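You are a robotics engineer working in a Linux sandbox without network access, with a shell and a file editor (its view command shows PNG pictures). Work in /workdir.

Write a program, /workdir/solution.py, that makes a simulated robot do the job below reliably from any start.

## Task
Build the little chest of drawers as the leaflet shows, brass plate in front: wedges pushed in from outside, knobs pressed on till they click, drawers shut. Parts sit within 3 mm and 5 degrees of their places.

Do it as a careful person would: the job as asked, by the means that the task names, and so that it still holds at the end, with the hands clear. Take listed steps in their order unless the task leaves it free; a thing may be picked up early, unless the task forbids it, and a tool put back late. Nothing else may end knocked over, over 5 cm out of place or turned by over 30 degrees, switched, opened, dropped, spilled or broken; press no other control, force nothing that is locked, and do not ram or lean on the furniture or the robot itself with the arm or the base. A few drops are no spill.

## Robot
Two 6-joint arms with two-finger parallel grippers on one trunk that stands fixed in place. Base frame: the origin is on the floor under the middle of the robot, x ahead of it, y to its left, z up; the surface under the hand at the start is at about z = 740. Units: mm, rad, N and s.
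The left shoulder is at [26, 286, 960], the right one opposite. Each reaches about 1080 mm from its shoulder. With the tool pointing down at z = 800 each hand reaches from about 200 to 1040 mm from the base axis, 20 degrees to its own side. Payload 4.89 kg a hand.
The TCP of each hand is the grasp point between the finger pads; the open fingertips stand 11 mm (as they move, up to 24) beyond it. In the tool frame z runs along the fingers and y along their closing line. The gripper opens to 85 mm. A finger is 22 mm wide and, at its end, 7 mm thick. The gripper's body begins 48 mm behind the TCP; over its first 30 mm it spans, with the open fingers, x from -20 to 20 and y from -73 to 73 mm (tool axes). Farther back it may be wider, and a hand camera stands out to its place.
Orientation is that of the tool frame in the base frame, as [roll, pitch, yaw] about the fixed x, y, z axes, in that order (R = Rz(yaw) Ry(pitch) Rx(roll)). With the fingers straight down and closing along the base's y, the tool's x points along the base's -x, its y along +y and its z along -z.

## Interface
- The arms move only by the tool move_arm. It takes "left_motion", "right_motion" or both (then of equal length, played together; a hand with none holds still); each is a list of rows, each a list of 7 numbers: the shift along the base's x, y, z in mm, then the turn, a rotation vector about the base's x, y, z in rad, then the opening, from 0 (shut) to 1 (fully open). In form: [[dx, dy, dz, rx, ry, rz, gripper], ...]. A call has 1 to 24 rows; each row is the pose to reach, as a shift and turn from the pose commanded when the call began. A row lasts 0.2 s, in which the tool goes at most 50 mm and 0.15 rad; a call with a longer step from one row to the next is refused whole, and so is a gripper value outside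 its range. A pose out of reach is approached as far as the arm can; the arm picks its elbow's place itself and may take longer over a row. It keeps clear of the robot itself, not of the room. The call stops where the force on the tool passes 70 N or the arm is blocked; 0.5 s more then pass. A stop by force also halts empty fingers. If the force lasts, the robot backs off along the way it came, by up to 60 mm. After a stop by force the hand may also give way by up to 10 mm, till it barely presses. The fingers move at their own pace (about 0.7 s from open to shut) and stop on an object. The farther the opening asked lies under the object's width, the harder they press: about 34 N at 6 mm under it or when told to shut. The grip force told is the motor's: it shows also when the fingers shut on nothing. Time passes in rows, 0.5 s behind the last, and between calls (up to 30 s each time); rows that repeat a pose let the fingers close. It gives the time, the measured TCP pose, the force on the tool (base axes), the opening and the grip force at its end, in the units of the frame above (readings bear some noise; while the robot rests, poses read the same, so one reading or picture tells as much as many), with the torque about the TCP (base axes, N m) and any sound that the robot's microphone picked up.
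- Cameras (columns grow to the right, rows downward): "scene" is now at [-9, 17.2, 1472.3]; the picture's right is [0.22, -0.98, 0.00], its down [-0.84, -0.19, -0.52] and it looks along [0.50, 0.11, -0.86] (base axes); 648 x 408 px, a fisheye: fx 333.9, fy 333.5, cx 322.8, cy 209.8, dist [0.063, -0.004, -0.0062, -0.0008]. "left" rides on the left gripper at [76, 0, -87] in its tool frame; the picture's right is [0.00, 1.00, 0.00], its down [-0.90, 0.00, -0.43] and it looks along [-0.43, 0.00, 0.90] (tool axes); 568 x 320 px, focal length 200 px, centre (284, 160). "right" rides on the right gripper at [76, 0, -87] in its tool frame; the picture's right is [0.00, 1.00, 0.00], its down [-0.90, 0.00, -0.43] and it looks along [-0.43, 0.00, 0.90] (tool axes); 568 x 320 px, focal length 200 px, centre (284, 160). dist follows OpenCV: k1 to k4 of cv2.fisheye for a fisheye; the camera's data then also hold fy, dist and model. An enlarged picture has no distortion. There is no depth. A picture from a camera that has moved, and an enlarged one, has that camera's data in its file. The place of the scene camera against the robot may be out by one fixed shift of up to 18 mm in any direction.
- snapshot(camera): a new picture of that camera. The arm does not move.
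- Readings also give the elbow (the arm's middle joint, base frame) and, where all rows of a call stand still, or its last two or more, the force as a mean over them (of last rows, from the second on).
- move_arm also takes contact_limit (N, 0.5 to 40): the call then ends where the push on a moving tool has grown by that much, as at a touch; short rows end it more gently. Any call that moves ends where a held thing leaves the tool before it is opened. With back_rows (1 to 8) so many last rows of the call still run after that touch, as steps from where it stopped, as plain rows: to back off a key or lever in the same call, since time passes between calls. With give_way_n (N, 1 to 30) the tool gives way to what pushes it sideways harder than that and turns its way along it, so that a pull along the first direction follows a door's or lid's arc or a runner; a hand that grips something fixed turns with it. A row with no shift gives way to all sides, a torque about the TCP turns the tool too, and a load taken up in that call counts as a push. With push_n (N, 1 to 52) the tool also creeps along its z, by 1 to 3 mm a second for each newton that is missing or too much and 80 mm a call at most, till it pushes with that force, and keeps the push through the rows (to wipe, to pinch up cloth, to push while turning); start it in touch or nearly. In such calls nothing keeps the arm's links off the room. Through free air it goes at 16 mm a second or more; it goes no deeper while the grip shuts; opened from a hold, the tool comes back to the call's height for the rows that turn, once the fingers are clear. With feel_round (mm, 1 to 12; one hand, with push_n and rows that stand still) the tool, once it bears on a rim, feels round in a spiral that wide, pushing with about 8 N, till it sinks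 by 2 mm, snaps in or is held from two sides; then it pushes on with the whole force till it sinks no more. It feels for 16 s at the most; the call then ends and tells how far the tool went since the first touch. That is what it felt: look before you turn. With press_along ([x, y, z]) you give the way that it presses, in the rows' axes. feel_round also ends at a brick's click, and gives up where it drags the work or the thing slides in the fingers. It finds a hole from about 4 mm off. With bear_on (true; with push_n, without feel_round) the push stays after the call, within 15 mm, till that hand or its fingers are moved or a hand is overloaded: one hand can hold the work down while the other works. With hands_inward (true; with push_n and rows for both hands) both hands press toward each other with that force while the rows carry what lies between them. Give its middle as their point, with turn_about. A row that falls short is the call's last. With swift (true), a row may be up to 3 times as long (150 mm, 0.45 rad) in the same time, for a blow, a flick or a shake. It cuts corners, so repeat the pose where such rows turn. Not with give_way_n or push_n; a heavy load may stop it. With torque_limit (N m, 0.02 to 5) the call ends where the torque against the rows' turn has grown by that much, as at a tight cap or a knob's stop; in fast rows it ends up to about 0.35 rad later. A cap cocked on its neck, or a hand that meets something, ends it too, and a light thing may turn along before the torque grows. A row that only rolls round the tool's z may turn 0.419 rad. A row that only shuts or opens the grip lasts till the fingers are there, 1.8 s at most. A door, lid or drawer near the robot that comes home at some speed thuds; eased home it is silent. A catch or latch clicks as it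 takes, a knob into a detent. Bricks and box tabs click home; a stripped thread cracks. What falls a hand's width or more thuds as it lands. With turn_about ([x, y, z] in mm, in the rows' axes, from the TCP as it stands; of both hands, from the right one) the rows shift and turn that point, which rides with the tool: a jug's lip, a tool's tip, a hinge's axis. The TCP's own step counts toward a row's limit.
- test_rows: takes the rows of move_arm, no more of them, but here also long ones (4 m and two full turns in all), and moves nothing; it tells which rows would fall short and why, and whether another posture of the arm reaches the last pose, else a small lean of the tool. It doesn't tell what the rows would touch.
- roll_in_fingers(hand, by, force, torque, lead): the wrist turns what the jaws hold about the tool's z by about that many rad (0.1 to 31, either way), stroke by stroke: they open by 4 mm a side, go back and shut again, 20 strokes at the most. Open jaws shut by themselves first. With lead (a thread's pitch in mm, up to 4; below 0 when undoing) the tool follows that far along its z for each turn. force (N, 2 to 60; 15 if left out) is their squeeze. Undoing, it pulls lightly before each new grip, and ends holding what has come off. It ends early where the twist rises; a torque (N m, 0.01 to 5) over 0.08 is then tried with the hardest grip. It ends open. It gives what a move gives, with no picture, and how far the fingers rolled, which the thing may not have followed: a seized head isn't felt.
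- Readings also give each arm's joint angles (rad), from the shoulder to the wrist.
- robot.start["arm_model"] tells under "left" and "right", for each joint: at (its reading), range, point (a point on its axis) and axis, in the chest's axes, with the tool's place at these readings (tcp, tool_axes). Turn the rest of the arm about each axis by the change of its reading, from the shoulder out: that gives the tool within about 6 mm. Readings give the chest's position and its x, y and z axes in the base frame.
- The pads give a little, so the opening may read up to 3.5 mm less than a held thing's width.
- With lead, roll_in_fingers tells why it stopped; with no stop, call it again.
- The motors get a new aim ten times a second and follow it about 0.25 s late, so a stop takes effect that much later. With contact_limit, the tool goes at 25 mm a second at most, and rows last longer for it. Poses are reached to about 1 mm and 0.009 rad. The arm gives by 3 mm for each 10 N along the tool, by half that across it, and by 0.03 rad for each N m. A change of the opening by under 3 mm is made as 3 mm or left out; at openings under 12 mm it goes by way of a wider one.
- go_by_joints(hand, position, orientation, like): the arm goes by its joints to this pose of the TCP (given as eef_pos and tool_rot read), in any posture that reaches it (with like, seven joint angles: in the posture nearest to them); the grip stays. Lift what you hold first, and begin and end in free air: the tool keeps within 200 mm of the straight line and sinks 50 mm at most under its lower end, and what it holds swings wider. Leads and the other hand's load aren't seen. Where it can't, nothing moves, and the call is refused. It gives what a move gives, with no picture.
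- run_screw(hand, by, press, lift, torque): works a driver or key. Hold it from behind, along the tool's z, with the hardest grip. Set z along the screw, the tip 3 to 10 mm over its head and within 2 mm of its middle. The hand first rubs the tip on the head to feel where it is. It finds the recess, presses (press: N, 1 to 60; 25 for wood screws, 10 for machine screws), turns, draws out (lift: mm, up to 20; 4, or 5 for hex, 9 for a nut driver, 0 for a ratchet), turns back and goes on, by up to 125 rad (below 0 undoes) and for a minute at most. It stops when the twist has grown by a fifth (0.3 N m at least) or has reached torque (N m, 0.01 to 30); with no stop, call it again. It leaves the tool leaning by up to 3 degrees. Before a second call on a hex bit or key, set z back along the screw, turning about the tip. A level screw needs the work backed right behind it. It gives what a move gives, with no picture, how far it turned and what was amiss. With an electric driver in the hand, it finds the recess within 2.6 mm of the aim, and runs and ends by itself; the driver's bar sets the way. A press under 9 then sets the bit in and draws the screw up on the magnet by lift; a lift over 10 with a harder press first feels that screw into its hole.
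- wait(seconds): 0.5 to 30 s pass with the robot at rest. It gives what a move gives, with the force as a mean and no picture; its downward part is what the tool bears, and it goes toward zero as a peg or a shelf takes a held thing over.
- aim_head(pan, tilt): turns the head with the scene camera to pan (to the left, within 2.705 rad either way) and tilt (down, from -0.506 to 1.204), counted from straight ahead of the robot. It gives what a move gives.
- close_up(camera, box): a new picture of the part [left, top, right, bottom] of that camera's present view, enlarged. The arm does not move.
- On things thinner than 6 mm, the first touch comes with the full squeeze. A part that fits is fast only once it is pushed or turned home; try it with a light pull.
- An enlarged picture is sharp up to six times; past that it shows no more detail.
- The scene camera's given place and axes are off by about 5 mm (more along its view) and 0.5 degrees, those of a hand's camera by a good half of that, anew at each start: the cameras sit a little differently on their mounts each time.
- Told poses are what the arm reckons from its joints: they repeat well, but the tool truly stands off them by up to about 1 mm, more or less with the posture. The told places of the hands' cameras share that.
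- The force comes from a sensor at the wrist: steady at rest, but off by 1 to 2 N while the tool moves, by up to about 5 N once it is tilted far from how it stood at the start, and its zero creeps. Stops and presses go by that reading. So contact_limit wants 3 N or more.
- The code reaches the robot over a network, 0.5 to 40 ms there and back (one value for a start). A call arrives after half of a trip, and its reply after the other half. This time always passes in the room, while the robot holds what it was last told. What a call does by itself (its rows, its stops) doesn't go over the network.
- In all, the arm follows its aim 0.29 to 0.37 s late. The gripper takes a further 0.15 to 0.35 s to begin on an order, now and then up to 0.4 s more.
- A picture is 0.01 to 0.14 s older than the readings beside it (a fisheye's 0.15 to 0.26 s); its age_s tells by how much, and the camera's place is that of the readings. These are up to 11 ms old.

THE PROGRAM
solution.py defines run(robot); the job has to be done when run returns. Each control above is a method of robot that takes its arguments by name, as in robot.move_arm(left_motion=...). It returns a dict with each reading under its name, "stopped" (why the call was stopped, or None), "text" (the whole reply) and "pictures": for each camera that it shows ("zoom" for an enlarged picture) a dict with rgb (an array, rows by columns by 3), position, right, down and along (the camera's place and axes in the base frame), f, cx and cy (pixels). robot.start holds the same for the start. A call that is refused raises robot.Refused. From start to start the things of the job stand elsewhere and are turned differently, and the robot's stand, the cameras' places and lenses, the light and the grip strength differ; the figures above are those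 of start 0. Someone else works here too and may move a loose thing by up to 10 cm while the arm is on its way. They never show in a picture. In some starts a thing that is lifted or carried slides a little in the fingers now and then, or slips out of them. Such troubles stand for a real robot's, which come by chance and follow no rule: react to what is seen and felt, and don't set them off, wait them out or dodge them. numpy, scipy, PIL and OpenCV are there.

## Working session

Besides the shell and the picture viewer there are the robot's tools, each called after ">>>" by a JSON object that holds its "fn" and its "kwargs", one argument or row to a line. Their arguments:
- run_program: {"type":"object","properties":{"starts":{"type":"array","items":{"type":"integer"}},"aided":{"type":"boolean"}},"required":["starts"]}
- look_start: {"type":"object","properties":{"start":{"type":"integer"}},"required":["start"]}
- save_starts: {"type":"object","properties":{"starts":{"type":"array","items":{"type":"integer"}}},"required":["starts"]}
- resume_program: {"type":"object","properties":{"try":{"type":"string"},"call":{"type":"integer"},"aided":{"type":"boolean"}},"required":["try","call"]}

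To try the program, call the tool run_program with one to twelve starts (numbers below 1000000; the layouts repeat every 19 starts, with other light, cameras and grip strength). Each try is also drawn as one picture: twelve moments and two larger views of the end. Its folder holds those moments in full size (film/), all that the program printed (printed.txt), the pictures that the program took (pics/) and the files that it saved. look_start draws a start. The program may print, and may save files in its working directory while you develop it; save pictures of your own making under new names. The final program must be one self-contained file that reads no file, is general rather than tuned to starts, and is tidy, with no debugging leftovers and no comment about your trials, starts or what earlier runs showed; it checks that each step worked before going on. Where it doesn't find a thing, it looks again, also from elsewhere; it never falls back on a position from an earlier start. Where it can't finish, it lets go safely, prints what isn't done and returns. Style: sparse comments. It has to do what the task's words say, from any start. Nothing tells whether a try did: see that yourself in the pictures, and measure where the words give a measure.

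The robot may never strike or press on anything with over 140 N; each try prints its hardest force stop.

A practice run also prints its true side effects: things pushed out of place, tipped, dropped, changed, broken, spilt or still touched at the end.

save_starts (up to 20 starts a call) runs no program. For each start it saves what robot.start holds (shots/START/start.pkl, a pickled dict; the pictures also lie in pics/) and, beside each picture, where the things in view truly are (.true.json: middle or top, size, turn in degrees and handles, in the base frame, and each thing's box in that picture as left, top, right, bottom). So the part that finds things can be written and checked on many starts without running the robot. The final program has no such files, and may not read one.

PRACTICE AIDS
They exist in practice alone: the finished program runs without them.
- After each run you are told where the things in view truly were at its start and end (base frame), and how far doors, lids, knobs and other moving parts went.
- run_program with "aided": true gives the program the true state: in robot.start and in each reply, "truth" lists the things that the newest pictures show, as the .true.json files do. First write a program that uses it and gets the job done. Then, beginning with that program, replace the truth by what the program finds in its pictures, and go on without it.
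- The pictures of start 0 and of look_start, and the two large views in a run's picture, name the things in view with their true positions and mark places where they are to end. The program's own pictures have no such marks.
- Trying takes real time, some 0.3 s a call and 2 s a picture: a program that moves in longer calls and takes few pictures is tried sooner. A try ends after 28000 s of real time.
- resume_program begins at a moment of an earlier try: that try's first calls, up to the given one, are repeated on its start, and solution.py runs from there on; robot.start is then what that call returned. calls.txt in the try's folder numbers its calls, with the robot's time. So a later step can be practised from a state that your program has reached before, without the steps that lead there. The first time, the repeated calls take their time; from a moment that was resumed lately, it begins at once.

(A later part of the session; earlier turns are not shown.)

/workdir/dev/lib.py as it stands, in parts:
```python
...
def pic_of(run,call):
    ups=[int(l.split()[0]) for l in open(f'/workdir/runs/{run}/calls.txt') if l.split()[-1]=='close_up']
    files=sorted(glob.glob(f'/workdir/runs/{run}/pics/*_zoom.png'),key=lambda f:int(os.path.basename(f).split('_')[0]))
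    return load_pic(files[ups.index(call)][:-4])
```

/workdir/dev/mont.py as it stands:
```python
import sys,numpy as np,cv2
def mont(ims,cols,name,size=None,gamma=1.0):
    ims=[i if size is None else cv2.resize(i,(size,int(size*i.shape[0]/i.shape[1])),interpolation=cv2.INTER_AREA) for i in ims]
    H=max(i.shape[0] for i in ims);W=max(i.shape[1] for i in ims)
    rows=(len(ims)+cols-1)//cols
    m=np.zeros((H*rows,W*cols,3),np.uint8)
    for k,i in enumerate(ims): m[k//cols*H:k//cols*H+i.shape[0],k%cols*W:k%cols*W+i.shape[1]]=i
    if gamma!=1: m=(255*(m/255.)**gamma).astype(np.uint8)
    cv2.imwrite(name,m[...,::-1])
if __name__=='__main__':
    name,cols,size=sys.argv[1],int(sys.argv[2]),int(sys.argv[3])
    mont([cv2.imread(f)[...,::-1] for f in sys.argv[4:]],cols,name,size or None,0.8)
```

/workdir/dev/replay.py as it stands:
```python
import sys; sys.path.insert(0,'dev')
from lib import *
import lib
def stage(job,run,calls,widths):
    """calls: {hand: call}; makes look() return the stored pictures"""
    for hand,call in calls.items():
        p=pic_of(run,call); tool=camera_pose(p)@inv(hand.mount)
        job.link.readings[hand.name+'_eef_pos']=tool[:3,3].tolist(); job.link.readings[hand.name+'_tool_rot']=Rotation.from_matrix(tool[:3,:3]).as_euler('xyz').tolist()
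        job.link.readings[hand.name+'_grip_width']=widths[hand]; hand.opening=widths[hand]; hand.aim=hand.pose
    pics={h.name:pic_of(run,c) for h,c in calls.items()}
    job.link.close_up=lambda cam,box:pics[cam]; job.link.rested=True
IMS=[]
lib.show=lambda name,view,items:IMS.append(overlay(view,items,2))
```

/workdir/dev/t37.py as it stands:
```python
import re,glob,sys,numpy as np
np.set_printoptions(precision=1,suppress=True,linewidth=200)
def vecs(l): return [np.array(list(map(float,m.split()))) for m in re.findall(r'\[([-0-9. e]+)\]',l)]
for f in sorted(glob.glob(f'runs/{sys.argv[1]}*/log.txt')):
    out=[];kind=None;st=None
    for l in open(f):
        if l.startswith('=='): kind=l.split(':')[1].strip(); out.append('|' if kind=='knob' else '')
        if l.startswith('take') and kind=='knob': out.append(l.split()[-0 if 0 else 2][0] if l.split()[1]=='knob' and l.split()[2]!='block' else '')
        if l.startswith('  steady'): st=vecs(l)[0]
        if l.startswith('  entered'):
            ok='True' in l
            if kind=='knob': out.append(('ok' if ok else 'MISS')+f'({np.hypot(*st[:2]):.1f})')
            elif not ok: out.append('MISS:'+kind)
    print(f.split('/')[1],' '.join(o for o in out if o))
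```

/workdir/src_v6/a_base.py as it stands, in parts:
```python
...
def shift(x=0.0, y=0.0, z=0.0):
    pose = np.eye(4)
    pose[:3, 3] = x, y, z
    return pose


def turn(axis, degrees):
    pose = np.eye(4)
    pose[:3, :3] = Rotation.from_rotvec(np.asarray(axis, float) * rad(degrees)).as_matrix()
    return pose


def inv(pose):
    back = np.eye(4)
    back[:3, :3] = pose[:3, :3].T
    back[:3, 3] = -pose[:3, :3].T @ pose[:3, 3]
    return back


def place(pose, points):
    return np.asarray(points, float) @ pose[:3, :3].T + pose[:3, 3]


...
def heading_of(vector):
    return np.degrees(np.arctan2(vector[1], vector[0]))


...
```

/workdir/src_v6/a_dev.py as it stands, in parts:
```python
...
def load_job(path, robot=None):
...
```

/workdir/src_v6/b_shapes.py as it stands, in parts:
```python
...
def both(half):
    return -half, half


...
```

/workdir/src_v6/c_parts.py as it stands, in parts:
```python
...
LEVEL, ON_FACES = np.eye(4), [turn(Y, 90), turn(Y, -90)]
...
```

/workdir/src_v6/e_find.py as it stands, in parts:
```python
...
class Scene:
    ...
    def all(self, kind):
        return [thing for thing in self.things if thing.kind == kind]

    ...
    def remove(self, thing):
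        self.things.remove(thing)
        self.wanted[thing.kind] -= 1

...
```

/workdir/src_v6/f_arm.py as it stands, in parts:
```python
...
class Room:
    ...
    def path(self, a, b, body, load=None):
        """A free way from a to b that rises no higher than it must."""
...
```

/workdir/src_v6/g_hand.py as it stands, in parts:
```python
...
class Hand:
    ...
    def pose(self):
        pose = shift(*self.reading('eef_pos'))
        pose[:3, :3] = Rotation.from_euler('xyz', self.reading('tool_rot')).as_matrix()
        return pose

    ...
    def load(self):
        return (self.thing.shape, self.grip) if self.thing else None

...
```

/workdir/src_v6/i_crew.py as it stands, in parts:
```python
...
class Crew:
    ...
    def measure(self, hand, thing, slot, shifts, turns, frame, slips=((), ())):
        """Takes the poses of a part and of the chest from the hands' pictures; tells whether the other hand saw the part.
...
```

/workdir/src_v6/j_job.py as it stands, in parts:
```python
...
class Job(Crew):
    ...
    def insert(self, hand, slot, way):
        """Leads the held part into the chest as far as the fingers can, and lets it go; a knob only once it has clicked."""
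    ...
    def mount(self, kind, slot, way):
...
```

>>> {"fn": "run_program", "kwargs": {
  "starts": [3027,13110,14128,15147],
  "aided": true
}}

```text
start 3027: the program ran to its end; ended at 1519 s after 801 calls; force stops 0; side effects: none; picture: runs/025_start3027/film.png
truly, at the start (base frame, mm): chest plinth middle [730.0, -6.0, 749.0], turned -42.0 degrees; left chest side middle [936.0, 132.0, 813.0], turned -128.0 degrees; right chest side middle [862.0, 38.0, 813.0], turned -128.0 degrees; chest partition middle [899.0, 85.0, 796.0], turned -128.0 degrees; chest backboard middle [963.0, 34.0, 789.0], turned -128.0 degrees; chest shelf middle [361.0, -207.0, 744.0], turned -155.0 degrees; chest shelf middle [434.0, -329.0, 744.0], turned -133.0 degrees; chest cover board middle [777.0, 223.0, 757.0], turned -127.0 degrees; tusk wedge middle [691.0, -283.0, 747.0], turned -126.0 degrees; tusk wedge middle [560.0, -260.0, 747.0], turned 96.0 degrees; small drawer middle [567.0, -57.0, 758.0], turned -128.0 degrees; small drawer middle [444.0, -66.0, 758.0], turned -152.0 degrees; small drawer middle [649.0, -155.0, 758.0], turned -104.0 degrees; small drawer middle [486.0, -193.0, 758.0], turned -131.0 degrees; drawer knob middle [531.0, -341.0, 763.0], turned -138.0 degrees; drawer knob middle [557.0, -369.0, 763.0], turned -138.0 degrees
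truly, at the end (base frame, mm): chest plinth middle [705.0, 18.0, 749.0], turned -70.0 degrees; left chest side middle [683.0, 78.0, 809.0], turned -70.0 degrees; right chest side middle [727.0, -42.0, 809.0], turned -70.0 degrees; chest partition middle [699.0, 17.0, 792.0], turned -70.0 degrees; chest backboard middle [741.0, 32.0, 797.0], turned -70.0 degrees; chest shelf middle [689.0, 47.0, 799.0], turned -70.0 degrees; chest shelf middle [711.0, -13.0, 799.0], turned -69.0 degrees; chest cover board middle [704.0, 18.0, 857.0], turned 110.0 degrees; tusk wedge middle [726.0, -40.0, 859.0], turned 110.0 degrees; tusk wedge middle [683.0, 77.0, 859.0], turned -70.0 degrees; small drawer middle [711.0, -13.0, 821.0], turned -70.0 degrees; small drawer middle [711.0, -13.0, 776.0], turned -70.0 degrees; small drawer middle [689.0, 47.0, 821.0], turned -70.0 degrees; small drawer middle [689.0, 47.0, 776.0], turned -70.0 degrees; drawer knob middle [668.0, -28.0, 776.0], turned -70.0 degrees; drawer knob middle [647.0, 31.0, 776.0], turned -70.0 degrees
Setback: the plinth is not where it was
The chest is built.

start 13110: the program ran to its end; ended at 1362 s after 721 calls; force stops 0; side effects: none; picture: runs/025_start13110/film.png
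truly, at the start (base frame, mm): chest plinth middle [412.0, 33.0, 749.0], turned -99.0 degrees; left chest side middle [449.0, 305.0, 813.0], turned -83.0 degrees; right chest side middle [463.0, 186.0, 813.0], turned -83.0 degrees; chest partition middle [456.0, 245.0, 796.0], turned -83.0 degrees; chest backboard middle [537.0, 255.0, 789.0], turned -83.0 degrees; chest shelf middle [310.0, -328.0, 744.0], turned 169.0 degrees; chest shelf middle [464.0, -313.0, 744.0], turned -83.0 degrees; chest cover board middle [311.0, 260.0, 757.0], turned -89.0 degrees; tusk wedge middle [525.0, -20.0, 747.0], turned 161.0 degrees; tusk wedge middle [600.0, -97.0, 747.0], turned 114.0 degrees; small drawer middle [262.0, 7.0, 758.0], turned -69.0 degrees; small drawer middle [291.0, -164.0, 758.0], turned -120.0 degrees; small drawer middle [411.0, -118.0, 758.0], turned -104.0 degrees; small drawer middle [419.0, -222.0, 758.0], turned -96.0 degrees; drawer knob middle [636.0, -233.0, 763.0], turned -69.0 degrees; drawer knob middle [672.0, -219.0, 763.0], turned -69.0 degrees
truly, at the end (base frame, mm): chest plinth middle [530.0, 20.0, 749.0], turned -97.0 degrees; left chest side middle [538.0, 83.0, 809.0], turned -97.0 degrees; right chest side middle [523.0, -44.0, 809.0], turned -97.0 degrees; chest partition middle [525.0, 21.0, 792.0], turned -97.0 degrees; chest backboard middle [568.0, 15.0, 797.0], turned -97.0 degrees; chest shelf middle [529.0, 52.0, 799.0], turned -97.0 degrees; chest shelf middle [522.0, -12.0, 799.0], turned -97.0 degrees; chest cover board middle [530.0, 20.0, 857.0], turned -97.0 degrees; tusk wedge middle [523.0, -42.0, 859.0], turned 83.0 degrees; tusk wedge middle [537.0, 82.0, 859.0], turned -97.0 degrees; small drawer middle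 [521.0, -11.0, 776.0], turned -97.0 degrees; small drawer middle [529.0, 53.0, 776.0], turned -97.0 degrees; small drawer middle [529.0, 52.0, 821.0], turned -97.0 degrees; small drawer middle [522.0, -11.0, 821.0], turned -97.0 degrees; drawer knob middle [484.0, 58.0, 821.0], turned -97.0 degrees; drawer knob middle [477.0, -6.0, 821.0], turned -98.0 degrees
The chest is built.

start 14128: the program ran to its end; ended at 1336 s after 699 calls; force stops 0; side effects: none; picture: runs/025_start14128/film.png
truly, at the start (base frame, mm): chest plinth middle [746.0, 106.0, 749.0], turned -119.0 degrees; left chest side middle [971.0, 286.0, 813.0], turned -148.0 degrees; right chest side middle [869.0, 223.0, 813.0], turned -148.0 degrees; chest partition middle [920.0, 255.0, 796.0], turned -148.0 degrees; chest backboard middle [963.0, 185.0, 789.0], turned -148.0 degrees; chest shelf middle [370.0, -33.0, 744.0], turned -168.0 degrees; chest shelf middle [482.0, -105.0, 744.0], turned -138.0 degrees; chest cover board middle [757.0, 358.0, 757.0], turned -140.0 degrees; tusk wedge middle [696.0, -104.0, 747.0], turned -83.0 degrees; tusk wedge middle [606.0, -132.0, 747.0], turned 140.0 degrees; small drawer middle [535.0, 95.0, 758.0], turned -147.0 degrees; small drawer middle [452.0, 27.0, 758.0], turned -139.0 degrees; small drawer middle [630.0, 0.0, 758.0], turned -116.0 degrees; small drawer middle [548.0, -53.0, 758.0], turned -144.0 degrees; drawer knob middle [573.0, -218.0, 763.0], turned -125.0 degrees; drawer knob middle [604.0, -239.0, 763.0], turned -125.0 degrees
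truly, at the end (base frame, mm): chest plinth middle [678.0, 175.0, 749.0], turned -65.0 degrees; left chest side middle [651.0, 233.0, 809.0], turned -65.0 degrees; right chest side middle [706.0, 117.0, 809.0], turned -65.0 degrees; chest partition middle [673.0, 173.0, 792.0], turned -65.0 degrees; chest backboard middle [713.0, 192.0, 797.0], turned 115.0 degrees; chest shelf middle [688.0, 144.0, 799.0], turned 115.0 degrees; chest shelf middle [660.0, 202.0, 799.0], turned -65.0 degrees; chest cover board middle [678.0, 175.0, 857.0], turned 116.0 degrees; tusk wedge middle [651.0, 231.0, 859.0], turned -65.0 degrees; tusk wedge middle [705.0, 119.0, 859.0], turned 116.0 degrees; small drawer middle [660.0, 202.0, 776.0], turned -65.0 degrees; small drawer middle [687.0, 145.0, 776.0], turned -65.0 degrees; small drawer middle [660.0, 202.0, 821.0], turned -65.0 degrees; small drawer middle [687.0, 145.0, 821.0], turned -65.0 degrees; drawer knob middle [619.0, 183.0, 776.0], turned -65.0 degrees; drawer knob middle [646.0, 126.0, 821.0], turned -65.0 degrees
Setback: the drawer is not where it was
The chest is built.

start 15147: the program ran to its end; ended at 1536 s after 798 calls; force stops 0; side effects: none; picture: runs/025_start15147/film.png
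truly, at the start (base frame, mm): chest plinth middle [737.0, -14.0, 749.0], turned 136.0 degrees; left chest side middle [860.0, 203.0, 813.0], turned -150.0 degrees; right chest side middle [756.0, 143.0, 813.0], turned -150.0 degrees; chest partition middle [808.0, 173.0, 796.0], turned -150.0 degrees; chest backboard middle [849.0, 102.0, 789.0], turned -150.0 degrees; chest shelf middle [517.0, 171.0, 744.0], turned 19.0 degrees; chest shelf middle [648.0, -261.0, 744.0], turned -145.0 degrees; chest cover board middle [733.0, 339.0, 757.0], turned 35.0 degrees; tusk wedge middle [722.0, -136.0, 747.0], turned -129.0 degrees; tusk wedge middle [565.0, -151.0, 747.0], turned -81.0 degrees; small drawer middle [591.0, 94.0, 758.0], turned -133.0 degrees; small drawer middle [457.0, 16.0, 758.0], turned -136.0 degrees; small drawer middle [608.0, -36.0, 758.0], turned -132.0 degrees; small drawer middle [459.0, -82.0, 758.0], turned -136.0 degrees; drawer knob middle [534.0, -168.0, 747.0], turned 157.0 degrees; drawer knob middle [503.0, -227.0, 763.0], turned -121.0 degrees
truly, at the end (base frame, mm): chest plinth middle [691.0, -43.0, 749.0], turned -139.0 degrees; left chest side middle [740.0, -1.0, 809.0], turned -139.0 degrees; right chest side middle [642.0, -84.0, 809.0], turned -139.0 degrees; chest partition middle [687.0, -38.0, 792.0], turned -140.0 degrees; chest backboard middle [716.0, -72.0, 797.0], turned -139.0 degrees; chest shelf middle [712.0, -18.0, 799.0], turned 40.0 degrees; chest shelf middle [663.0, -60.0, 799.0], turned -140.0 degrees; chest cover board middle [690.0, -43.0, 857.0], turned 40.0 degrees; tusk wedge middle [643.0, -83.0, 859.0], turned 41.0 degrees; tusk wedge middle [738.0, -2.0, 859.0], turned -139.0 degrees; small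 drawer middle [712.0, -18.0, 776.0], turned -140.0 degrees; small drawer middle [712.0, -18.0, 821.0], turned -140.0 degrees; small drawer middle [663.0, -60.0, 776.0], turned -140.0 degrees; small drawer middle [663.0, -60.0, 821.0], turned -139.0 degrees; drawer knob middle [634.0, -25.0, 776.0], turned -140.0 degrees; drawer knob middle [682.0, 16.0, 776.0], turned -140.0 degrees
Setback: the shelf is not where it was
The chest is built.
```

```bash
cd /workdir && python3 dev/t37.py 025; grep -v -E "TRUE|fit " runs/025_start3027/log.txt | grep -E -A3 -B3 "SETBACK|lens" | cut -c1-200; grep -v -E "TRUE|fit " runs/025_start3027/log.txt | tail -32 | cut -c1-150; ls runs/025_start3027/*.pkl | sort -V | tail -3
```

```text
025_start13110 | r ok(0.4) | r ok(0.8) | r ok(0.2) | r MISS(0.1) ok(0.6)
025_start14128 | r ok(0.6) | r ok(0.5) | r MISS(0.5) ok(0.2) | r ok(0.4)
025_start15147 | r ok(0.5) | l ok(0.3) | r MISS(0.0) ok(0.7) | r ok(1.0)
025_start3027 | r ok(1.1) | r ok(0.7) | r ok(0.9) | r MISS(0.8) MISS(0.9) ok(0.7)
missing {} gone []
lens left 4 [-0.09  3.35 -6.09  0.08  0.09  0.1 ] [729.65  -6.02 757.93] 2.11
lens right 4 [-1.12 -0.88  0.67  0.02 -0.03 -0.14] [729.95  -5.89 758.09] 1.74
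site 6.64 []
site at [692.  20. 758.] -69.94
take plinth right 0.24 [729.95  -5.89 758.09]
  inspect plinth [0.78] 529 [ 0.15 -0.03  0.4  -0.04  0.03  0.02]
  at grasp [0.14 0.03 4.8 ] [-0.3 -0.4  1. ]
SETBACK at call 41 Failed the plinth is not where it was | grasp:1814 < take:1827 < bring:1853 < carry:1871 < site_plinth:1999 < take_stock:2231
missing {} gone []
site 6.57 []
site at [692.  20. 758.] -69.94
take knob right 2.34 [ 503.24 -366.15  757.56]
  inspect knob [0.79] 112 [ 0.32 -0.38  0.11  0.   -0.   -0.  ]
  at grasp [-0.17 -0.02 -0.66] [ 4.3  1.2 -2.2]
  width 14.8 [ 4.1  1.1 -2.3]
  watch 10 [0.11 0.14 0.16]
  measure [ 0.8  0.2 -0.5 -0.3  0.8  0. ] [0.5 0.3 0.1] [-0.9 -0.8  0.5]
  steady [ 0.57 -0.56 -0.16] [-6.5  2.4 30.7] 0.0
  measure [ 1.6  0.5 -1.8 -1.7  4.8  0. ] [ 0.9 -0.1 -0. ] [0. 0. 0.]
   feel [-4.95 -1.75 -0.11] [-6.4 -2.6  3.4]
  entered 0 False 0.0 [ 0.   -5.25 -0.1 ] [-6.4 -2.6  3.4]
  watch 10 [0.13 0.15 0.17]
  measure [-0.  -0.  -0.1 -0.2  0.5  0. ] [ 0.1 -0.2  0.1] [-1.  -0.8  0.4]
  steady [ 0.86 -0.28 -0.23] [-6.9  3.6 32.5] 0.0
  measure [ 1.6  0.5 -1.9 -1.6  4.5  0. ] [ 1.6 -0.2 -0.2] [0. 0. 0.]
   feel [-5.18 -1.51  0.87] [-7.  -2.9  2.6]
   feel [-4.88 -1.4  -0.13] [-6.5 -2.9  2.8]
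   feel [-4.49 -1.61 -0.13] [-6.5 -2.4  2.4]
   feel [-3.84 -1.8   0.17] [-5.1 -2.4  2.9]
   feel [-4.13 -1.61 -0.13] [-6.4 -2.4  3.1]
  entered 1 False 0.0 [-1.52 -4.43 -0.12] [-6.4 -2.4  3.1]
  watch 9 [0.11 0.15 0.16]
  measure [-0.6 -0.4  0.9  1.3 -3.9 -0. ] [ 0.9 -0.9  0.3] [-1.5 -0.7  0.6]
  measure [-0.2 -0.1  0.1  0.1 -0.2  0. ] [-0.  -0.1  0. ] [-1.3 -0.7  0.5]
  steady [ 0.4  -0.53 -0.33] [-7.1  3.4 33.1] 0.0
  measure [-0.2  0.1  0.7  0.6 -1.9  0. ] [ 1.1  0.7 -0.2] [0. 0. 0.]
   feel [-5.59 -1.66 -0.33] [-4.8 -2.1  2.6]
   feel [-3.99 -2.17  0.07] [-6.  -2.5  3.5]
   feel [-0.37 -0.17 -0.42] [-5.2 -2.   1.8]
  entered 2 True 0.0 [ 1.73 -0.41 -0.42] [-5.2 -2.   1.8]
  HEARD 793 heard: snap
   press 3.07
   press -0.82
runs/025_start3027/state632.pkl
runs/025_start3027/state665.pkl
runs/025_start3027/state698.pkl
```

```bash
cd /workdir && S=runs/025_start3027/seen; ls $S | tail -14; grep -E "TRUE|fit " runs/025_start3027/log.txt | tail -22 | cut -c1-420 | sed -E 's/(left c|right |partit|backbo|cover |tusk w|shelf)\[[^]]*\] ?//g'; python3 dev/mont.py pics/m.png 2 800 $(ls $S/*knob_[01].jpg | tail -10 | head -6)
```

```text
0734_knob_1.jpg
0734_knob_1.pkl
0740_knob_0.jpg
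0740_knob_0.pkl
0771_knob_0.jpg
0771_knob_0.pkl
0771_knob_1.jpg
0771_knob_1.pkl
0773_knob_0.jpg
0773_knob_0.pkl
0773_knob_1.jpg
0773_knob_1.pkl
0779_knob_0.jpg
0779_knob_0.pkl
   fit knob [0.8  0.72] [0.81 0.5 ] [0.8  0.73]
      TRUE [699.0, 20.0, 749.0] -70.0 left s[-63.6, 0.8, 51.0] small [31.5, -4.0, 63.0] small [31.2, -5.0, 18.0] small [-32.4, -4.2, 63.0] small [-32.4, -4.2, 18.0] drawer[30.6, -50.5, 18.0] drawer[-33.0, -49.7, 18.0]
   fit plinth [0.63] [0.63]
   fit knob [0.8] [0.84]
      TRUE [700.0, 20.0, 749.0] -70.0 left s[-63.9, -0.2, 51.0] small [31.2, -5.0, 63.0] small [31.2, -5.0, 18.0] small [-32.7, -5.1, 63.0] small [-32.7, -5.1, 18.0] drawer[30.6, -50.5, 18.0] drawer[-32.1, -50.1, 18.0]
      TRUE [700.0, 20.0, 749.0] -70.0 left s[-63.9, -0.2, 51.0] small [31.2, -5.0, 63.0] small [31.2, -5.0, 18.0] small [-32.7, -5.1, 63.0] small [-32.7, -5.1, 18.0] drawer[30.6, -50.5, 18.0] drawer[-32.1, -50.1, 18.0]
   fit plinth [0.64 0.59] [0.64 0.59] [0.64 0.59]
   fit knob [0.76 0.75] [0.8  0.57] [0.76 0.75]
      TRUE [700.0, 20.0, 749.0] -70.0 left s[-63.6, 0.8, 51.0] small [32.5, -4.4, 63.0] small [31.2, -5.0, 18.0] small [-31.4, -4.5, 63.0] small [-31.4, -4.5, 18.0] drawer[30.6, -50.5, 18.0] drawer[-32.1, -50.1, 18.0]
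   fit plinth [0.63] [0.63]
   fit knob [0.78] [0.81]
      TRUE [702.0, 19.0, 749.0] -70.0 left s[-63.9, -0.2, 51.0] small [32.1, -5.3, 63.0] small [31.2, -5.0, 18.0] small [-32.4, -4.2, 63.0] small [-32.7, -5.1, 18.0] drawer[30.6, -50.5, 18.0] drawer[-32.1, -50.1, 18.0]
      TRUE [702.0, 19.0, 749.0] -70.0 left s[-63.9, -0.2, 51.0] small [32.1, -5.3, 63.0] small [31.2, -5.0, 18.0] small [-32.4, -4.2, 63.0] small [-32.7, -5.1, 18.0] drawer[30.6, -50.5, 18.0] drawer[-32.1, -50.1, 18.0]
   fit plinth [0.6  0.63] [0.61 0.63] [0.61 0.63]
   fit knob [0.57 0.62] [0.8  0.89] [0.79 0.89]
      TRUE [702.0, 19.0, 749.0] -70.0 left s[-63.9, -0.2, 51.0] small [32.1, -5.3, 63.0] small [31.2, -5.0, 18.0] small [-32.4, -4.2, 63.0] small [-32.7, -5.1, 18.0] drawer[30.6, -50.5, 18.0] drawer[-32.1, -50.1, 18.0]
      TRUE [702.0, 19.0, 749.0] -70.0 left s[-63.9, -0.2, 51.0] small [32.1, -5.3, 63.0] small [31.2, -5.0, 18.0] small [-32.4, -4.2, 63.0] small [-32.7, -5.1, 18.0] drawer[30.6, -50.5, 18.0] drawer[-32.1, -50.1, 18.0]
   fit plinth [0.63 0.63] [0.62 0.63] [0.63 0.63]
   fit knob [0.74 0.88] [0.8  0.87] [0.79 0.89]
      TRUE [702.0, 19.0, 749.0] -70.0 left s[-63.6, 0.8, 51.0] small [32.5, -4.4, 63.0] small [31.2, -5.0, 18.0] small [-31.4, -4.5, 63.0] small [-31.4, -4.5, 18.0] drawer[31.9, -49.9, 18.0] drawer[-32.1, -50.1, 18.0]
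   fit plinth [0.63] [0.63]
   fit knob [0.76] [0.81]
```

View /workdir/pics/m.png

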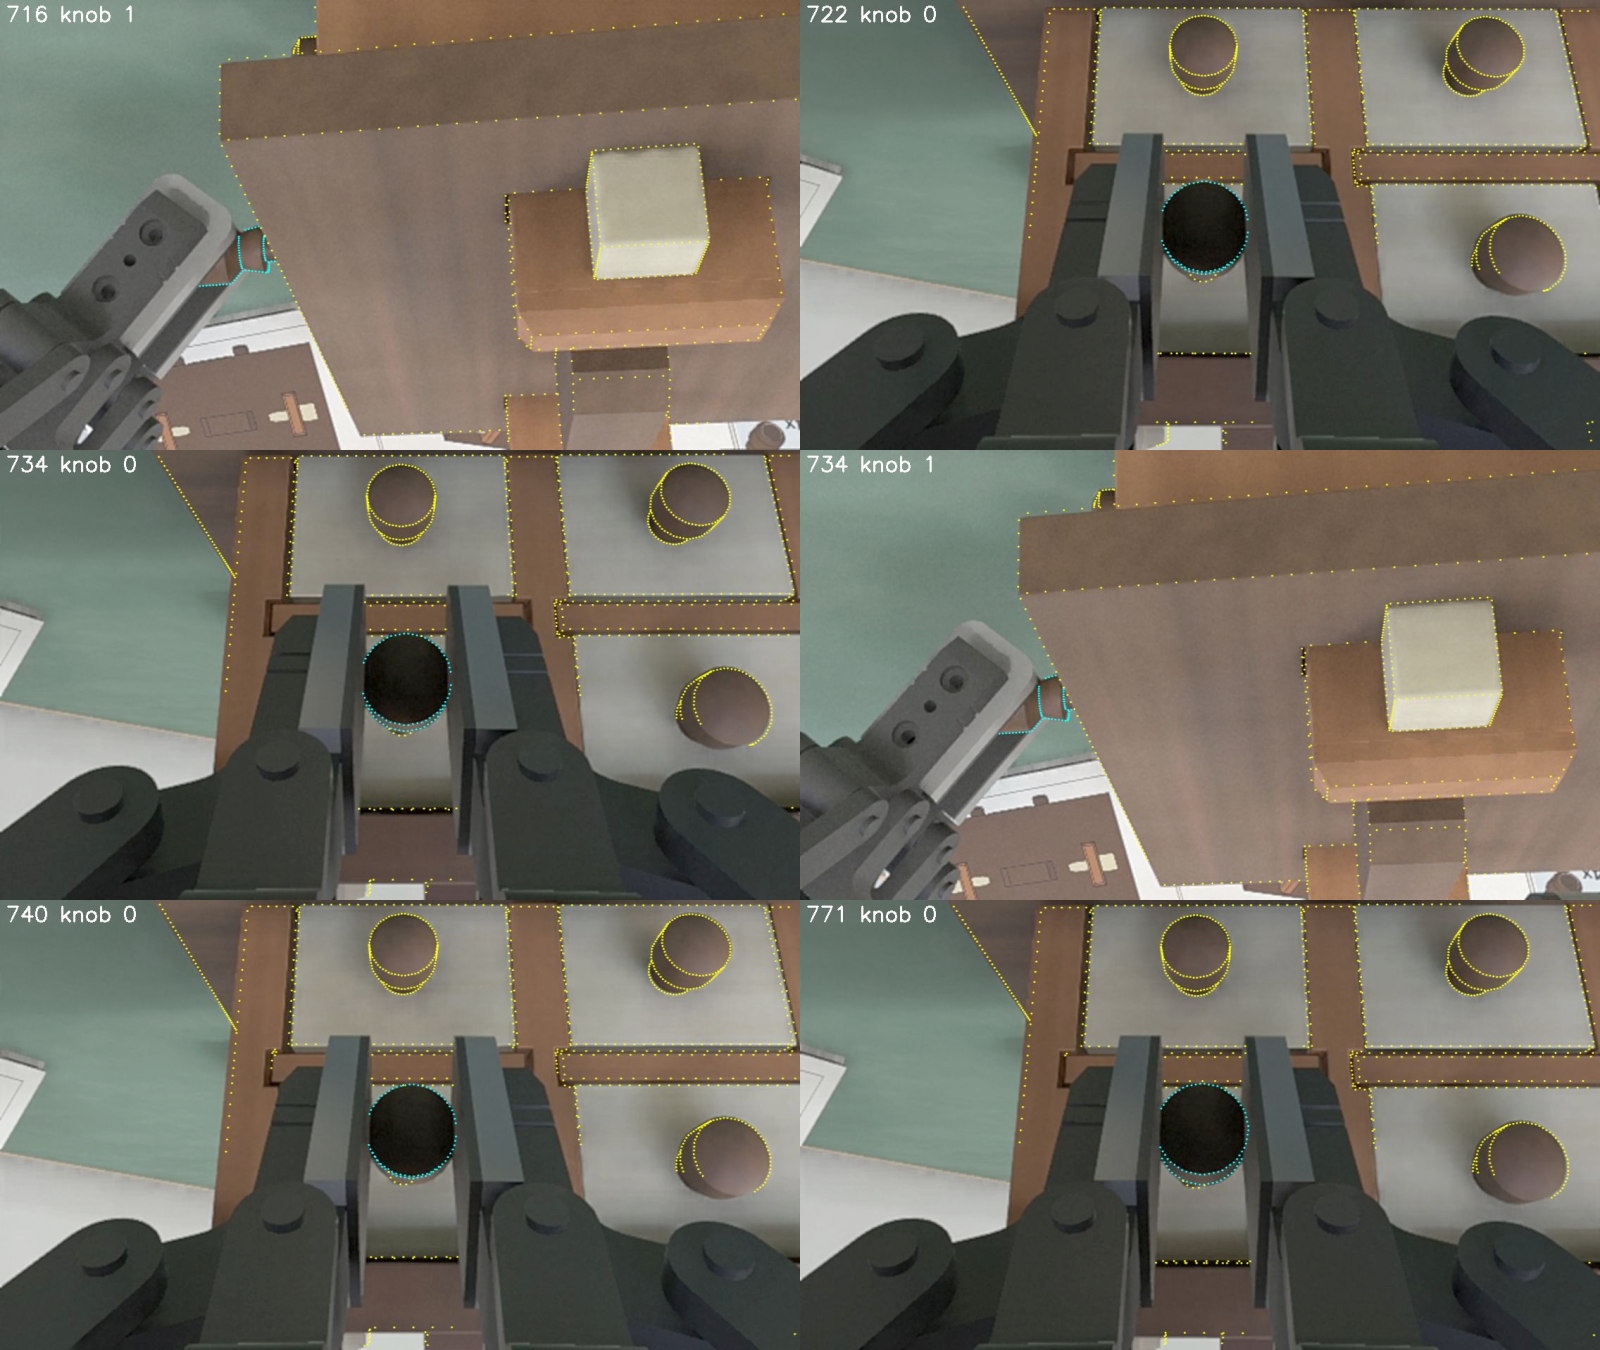

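```bash
cd /workdir && cat > dev/t38.py <<'E'
import sys; sys.path.insert(0,'dev')
from replay import *
job=load_job('runs/025_start3027/state698.pkl')
L,R=job.hands; run='024_start3027'
vp,(kp,cp)=pickle.load(open('runs/025_start3027/seen/0716_knob_0.pkl','rb'))
knob=job.scene.all('knob')[0]; job.scene.remove(knob); R.thing=knob
R.grip=R.mount@R.lens@inv(vp)@kp
slot=job.steps[0][1]
chest=job.chest
stage(job,run,{R:743,L:744},{R:14.8,L:85})
chest.pose=R.pose@R.mount@R.lens@inv(vp)@cp
lib.NOTES=True
def report(tag):
    k=inv(chest.pose)@R.pose@R.grip
    print(tag,'tip in chest',place(k,(0,0,-8))-place(slot,(0,0,0)),'axis',k[:3,2],'chest',chest.pose[:3,3],heading_of(chest.pose[:3,0]).round(2),'grip',R.grip[:3,3],R.grip[:3,2])
for calls in ((743,744),(750,),(761,762),(768,),(799,800),(801,802),(808,),(851,852),(853,854),(860,)):
    stage(job,run,dict(zip((R,L),calls)),{R:14.8,L:85})
    L.way_out=None if len(calls)==2 else LEVEL
    R.link.rest=lambda:None
    knob.pose=before=R.pose@R.grip; pinch=R.pose@shift(z=16)
    slips=[shift(z=-12)]+[pinch@turn(Y,a)@inv(pinch) for a in (*both(14),*both(28))]
    seen=job.measure(R,knob,slot,(9,1,9),(.8,8,.8),pinch,(slips,()))
    if seen: R.grip=inv(R.pose)@knob.pose
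    report(str(calls))
pickle.dump(IMS,open('/tmp/ims.pkl','wb'))
for i,im in enumerate(IMS): cv2.imwrite(f'/tmp/im{i:02d}.png',im)
E
timeout 400 python3 dev/t38.py | grep -v "fit "
```

```text
  measure [-0.6 -0.3 -1.  -0.2  0.4  0. ] [ 0.4  0.2 -0.1] [-1.5 -1.1  0.7]
  measure [ 2.1  0.7 -0.6 -0.1  0.2 -0. ] [ 1.  -0.1 -0.3] [0. 0. 0.]
  measure [-0.2 -0.1  0.1  0.  -0.  -0. ] [ 0.4 -0.1  0.3] [-1.8 -1.2  0.9]
  measure [ 0.3  0.1  0.2  0.3 -1.  -0. ] [ 0.8 -0.3 -0.1] [0. 0. 0.]
  measure [-1.2 -0.5  1.1  1.5 -4.3  0. ] [ 1.1 -0.6 -0.1] [-1.6 -0.9  1.2]
  measure [-0.1 -0.1  0.  -0.   0.   0. ] [-0.2 -0.1 -0. ] [-1.5 -0.8  1.2]
  measure [ 0.6  0.2  0.3  0.5 -1.3  0. ] [ 0.9  0.1 -0.1] [0. 0. 0.]
  measure [-1.4 -0.5  2.4  3.3 -9.4  0. ] [ 1.5 -1.2  0.3] [-1.5 -0.8  1. ]
  measure [-0.1 -0.   0.1  0.2 -0.5  0.1] [-0.1 -0.   0. ] [-1.5 -0.7  0.9]
  measure [ 0.1 -0.   0.2  0.2 -0.7 -0. ] [ 1.1  0.1 -0.4] [0. 0. 0.]
(743, 744) tip in chest [  0.42 -18.77  -1.56] axis [ 0.   -1.    0.03] chest [711.87  22.33 757.84] -70.48 grip [-14.52  -0.31  26.27] [ 0.75  0.   -0.66]
(750,) tip in chest [  0.36 -20.02  -0.76] axis [ 0.   -1.    0.03] chest [712.83  22.2  757.5 ] -70.71 grip [-14.52  -0.31  26.27] [ 0.75  0.   -0.66]
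(761, 762) tip in chest [ -0.5  -18.76  -0.75] axis [-0.01 -1.   -0.  ] chest [713.28  22.1  757.79] -70.41 grip [-14.43  -0.31  26.11] [ 0.75  0.   -0.66]
(768,) tip in chest [ -0.81 -20.09   0.21] axis [-0.01 -1.   -0.01] chest [714.08  21.83 757.7 ] -70.66 grip [-14.43  -0.31  26.11] [ 0.75  0.   -0.66]
(799, 800) tip in chest [ -1.34 -19.75   0.76] axis [-0.   -1.   -0.07] chest [715.16  21.2  757.62] -70.45 grip [-14.21  -0.34  24.4 ] [ 0.8  0.  -0.6]
(801, 802) tip in chest [ -1.36 -19.75   0.77] axis [-0.   -1.   -0.07] chest [714.99  21.13 757.59] -70.44 grip [-14.1   -0.34  24.29] [ 0.8  0.  -0.6]
(808,) tip in chest [ -1.45 -21.42   1.7 ] axis [-0.   -1.   -0.07] chest [715.92  21.19 757.45] -70.56 grip [-14.1   -0.34  24.29] [ 0.8  0.  -0.6]
(851, 852) tip in chest [ -1.97 -21.46   3.24] axis [-0.   -0.98 -0.17] chest [717.46  20.03 757.76] -70.39 grip [-14.33  -0.32  21.5 ] [ 0.89  0.   -0.45]
(853, 854) tip in chest [ -2.02 -21.44   3.36] axis [-0.   -0.98 -0.18] chest [717.33  20.   757.81] -70.36 grip [-14.34  -0.31  21.38] [ 0.9  -0.   -0.44]
(860,) tip in chest [ -2.42 -22.75   4.22] axis [-0.   -0.98 -0.18] chest [718.41  20.09 757.43] -70.5 grip [-14.34  -0.31  21.38] [ 0.9  -0.   -0.44]
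```

```bash
cd /workdir && python3 - <<'E'
import pickle,cv2,numpy as np,sys
sys.path.insert(0,'dev')
from lib import pic_of
ims=pickle.load(open('/tmp/ims.pkl','rb')); print([i.shape for i in ims])
out=[]
for i,call in ((2,750),(10,808),(15,860)):
    im=ims[i]; h,w=im.shape[:2]
    raw=cv2.resize((255*(pic_of('024_start3027',call)['rgb']/255.)**.5).astype(np.uint8),(w,h),interpolation=cv2.INTER_CUBIC)
    crop=lambda a:cv2.resize(a[int(h*.3):int(h*.8),int(w*.36):int(w*.64)],(520,520),interpolation=cv2.INTER_CUBIC)
    out.append(np.vstack([crop(im),crop(raw)]))
cv2.imwrite('pics/m.png',np.hstack(out)[...,::-1])
E
```

```text
[(640, 1136, 3), (640, 1136, 3), (640, 1136, 3), (640, 1136, 3), (640, 1136, 3), (640, 1136, 3), (640, 1136, 3), (640, 1136, 3), (640, 1136, 3), (640, 1136, 3), (640, 1136, 3), (640, 1136, 3), (640, 1136, 3), (640, 1136, 3), (640, 1136, 3), (640, 1136, 3)]
```

View /workdir/pics/m.png

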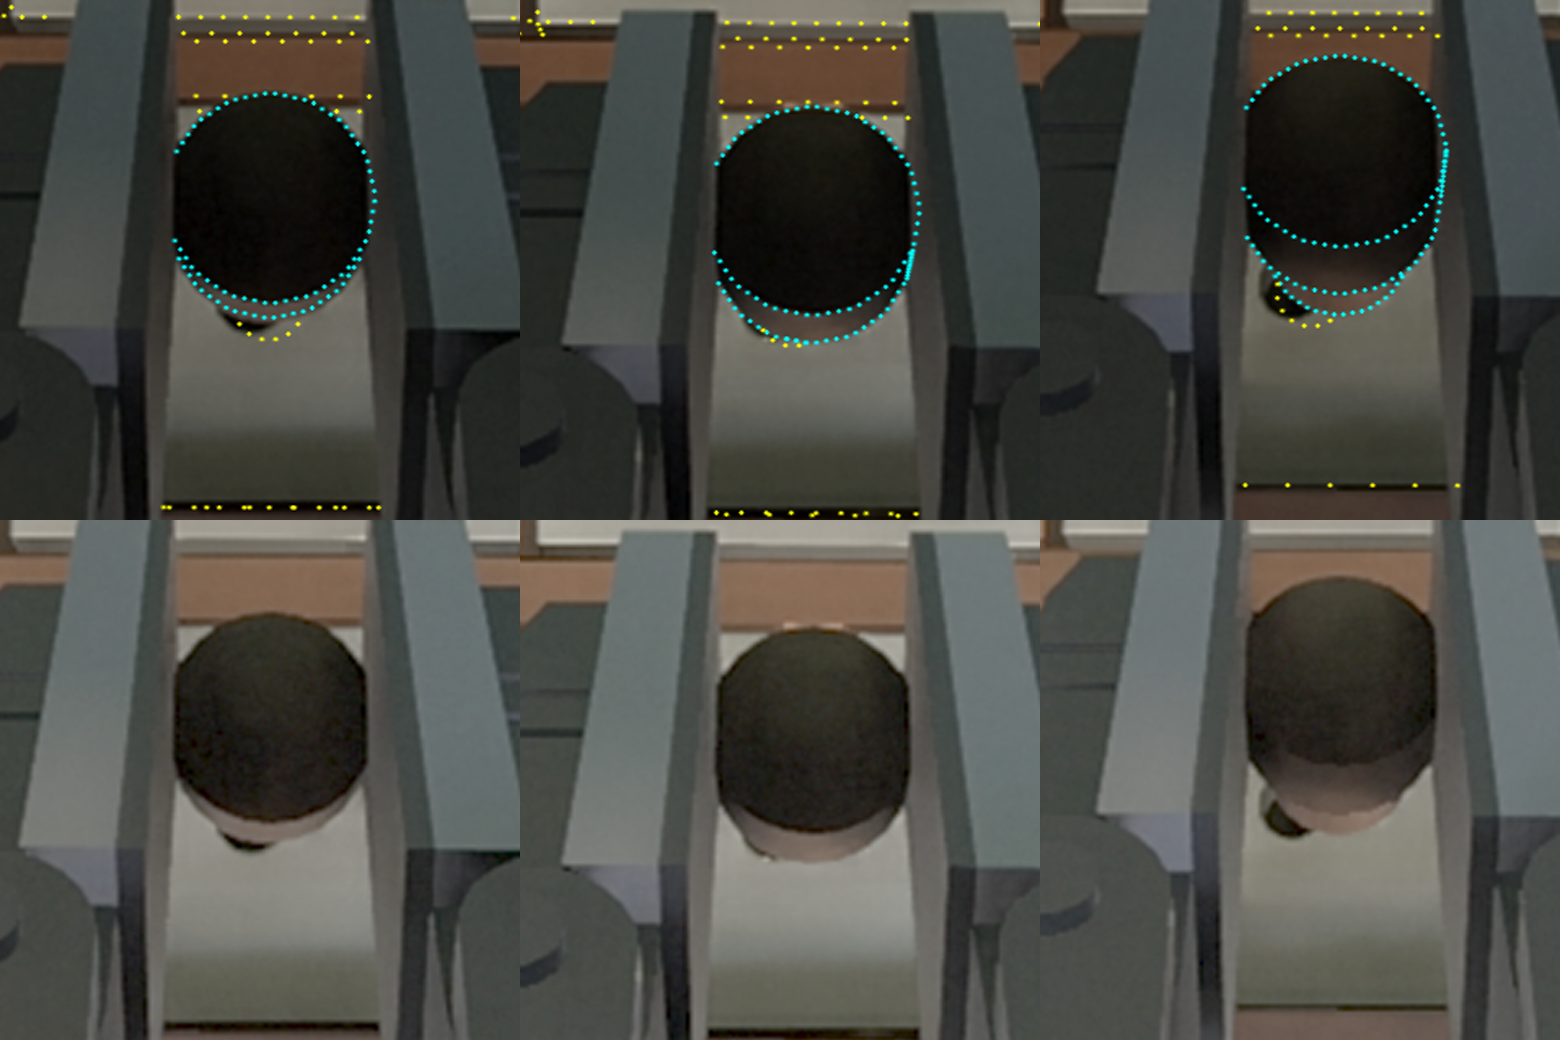

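```bash
cd /workdir && ls && wc -l src/* && ls runs | tail -20
```

```text
data
dev
final_024.py
pics
runs
shots
solution.py
src
src_v1
src_v2
src_v3
src_v4
src_v5
src_v6
start0
    87 src/a_base.py
   104 src/a_dev.py
   138 src/b_shapes.py
    84 src/c_parts.py
   226 src/d_vision.py
   324 src/e_find.py
   176 src/f_arm.py
   198 src/g_hand.py
   176 src/h_grasp.py
   470 src/i_crew.py
   280 src/j_job.py
  2263 total
022_start90
022_start91
022_start92
023_start88
024_start1008
024_start10093
024_start11101
024_start12111
024_start2017
024_start3027
024_start4035
024_start5044
024_start6059
024_start7067
024_start8075
024_start9084
025_start13110
025_start14128
025_start15147
025_start3027
```

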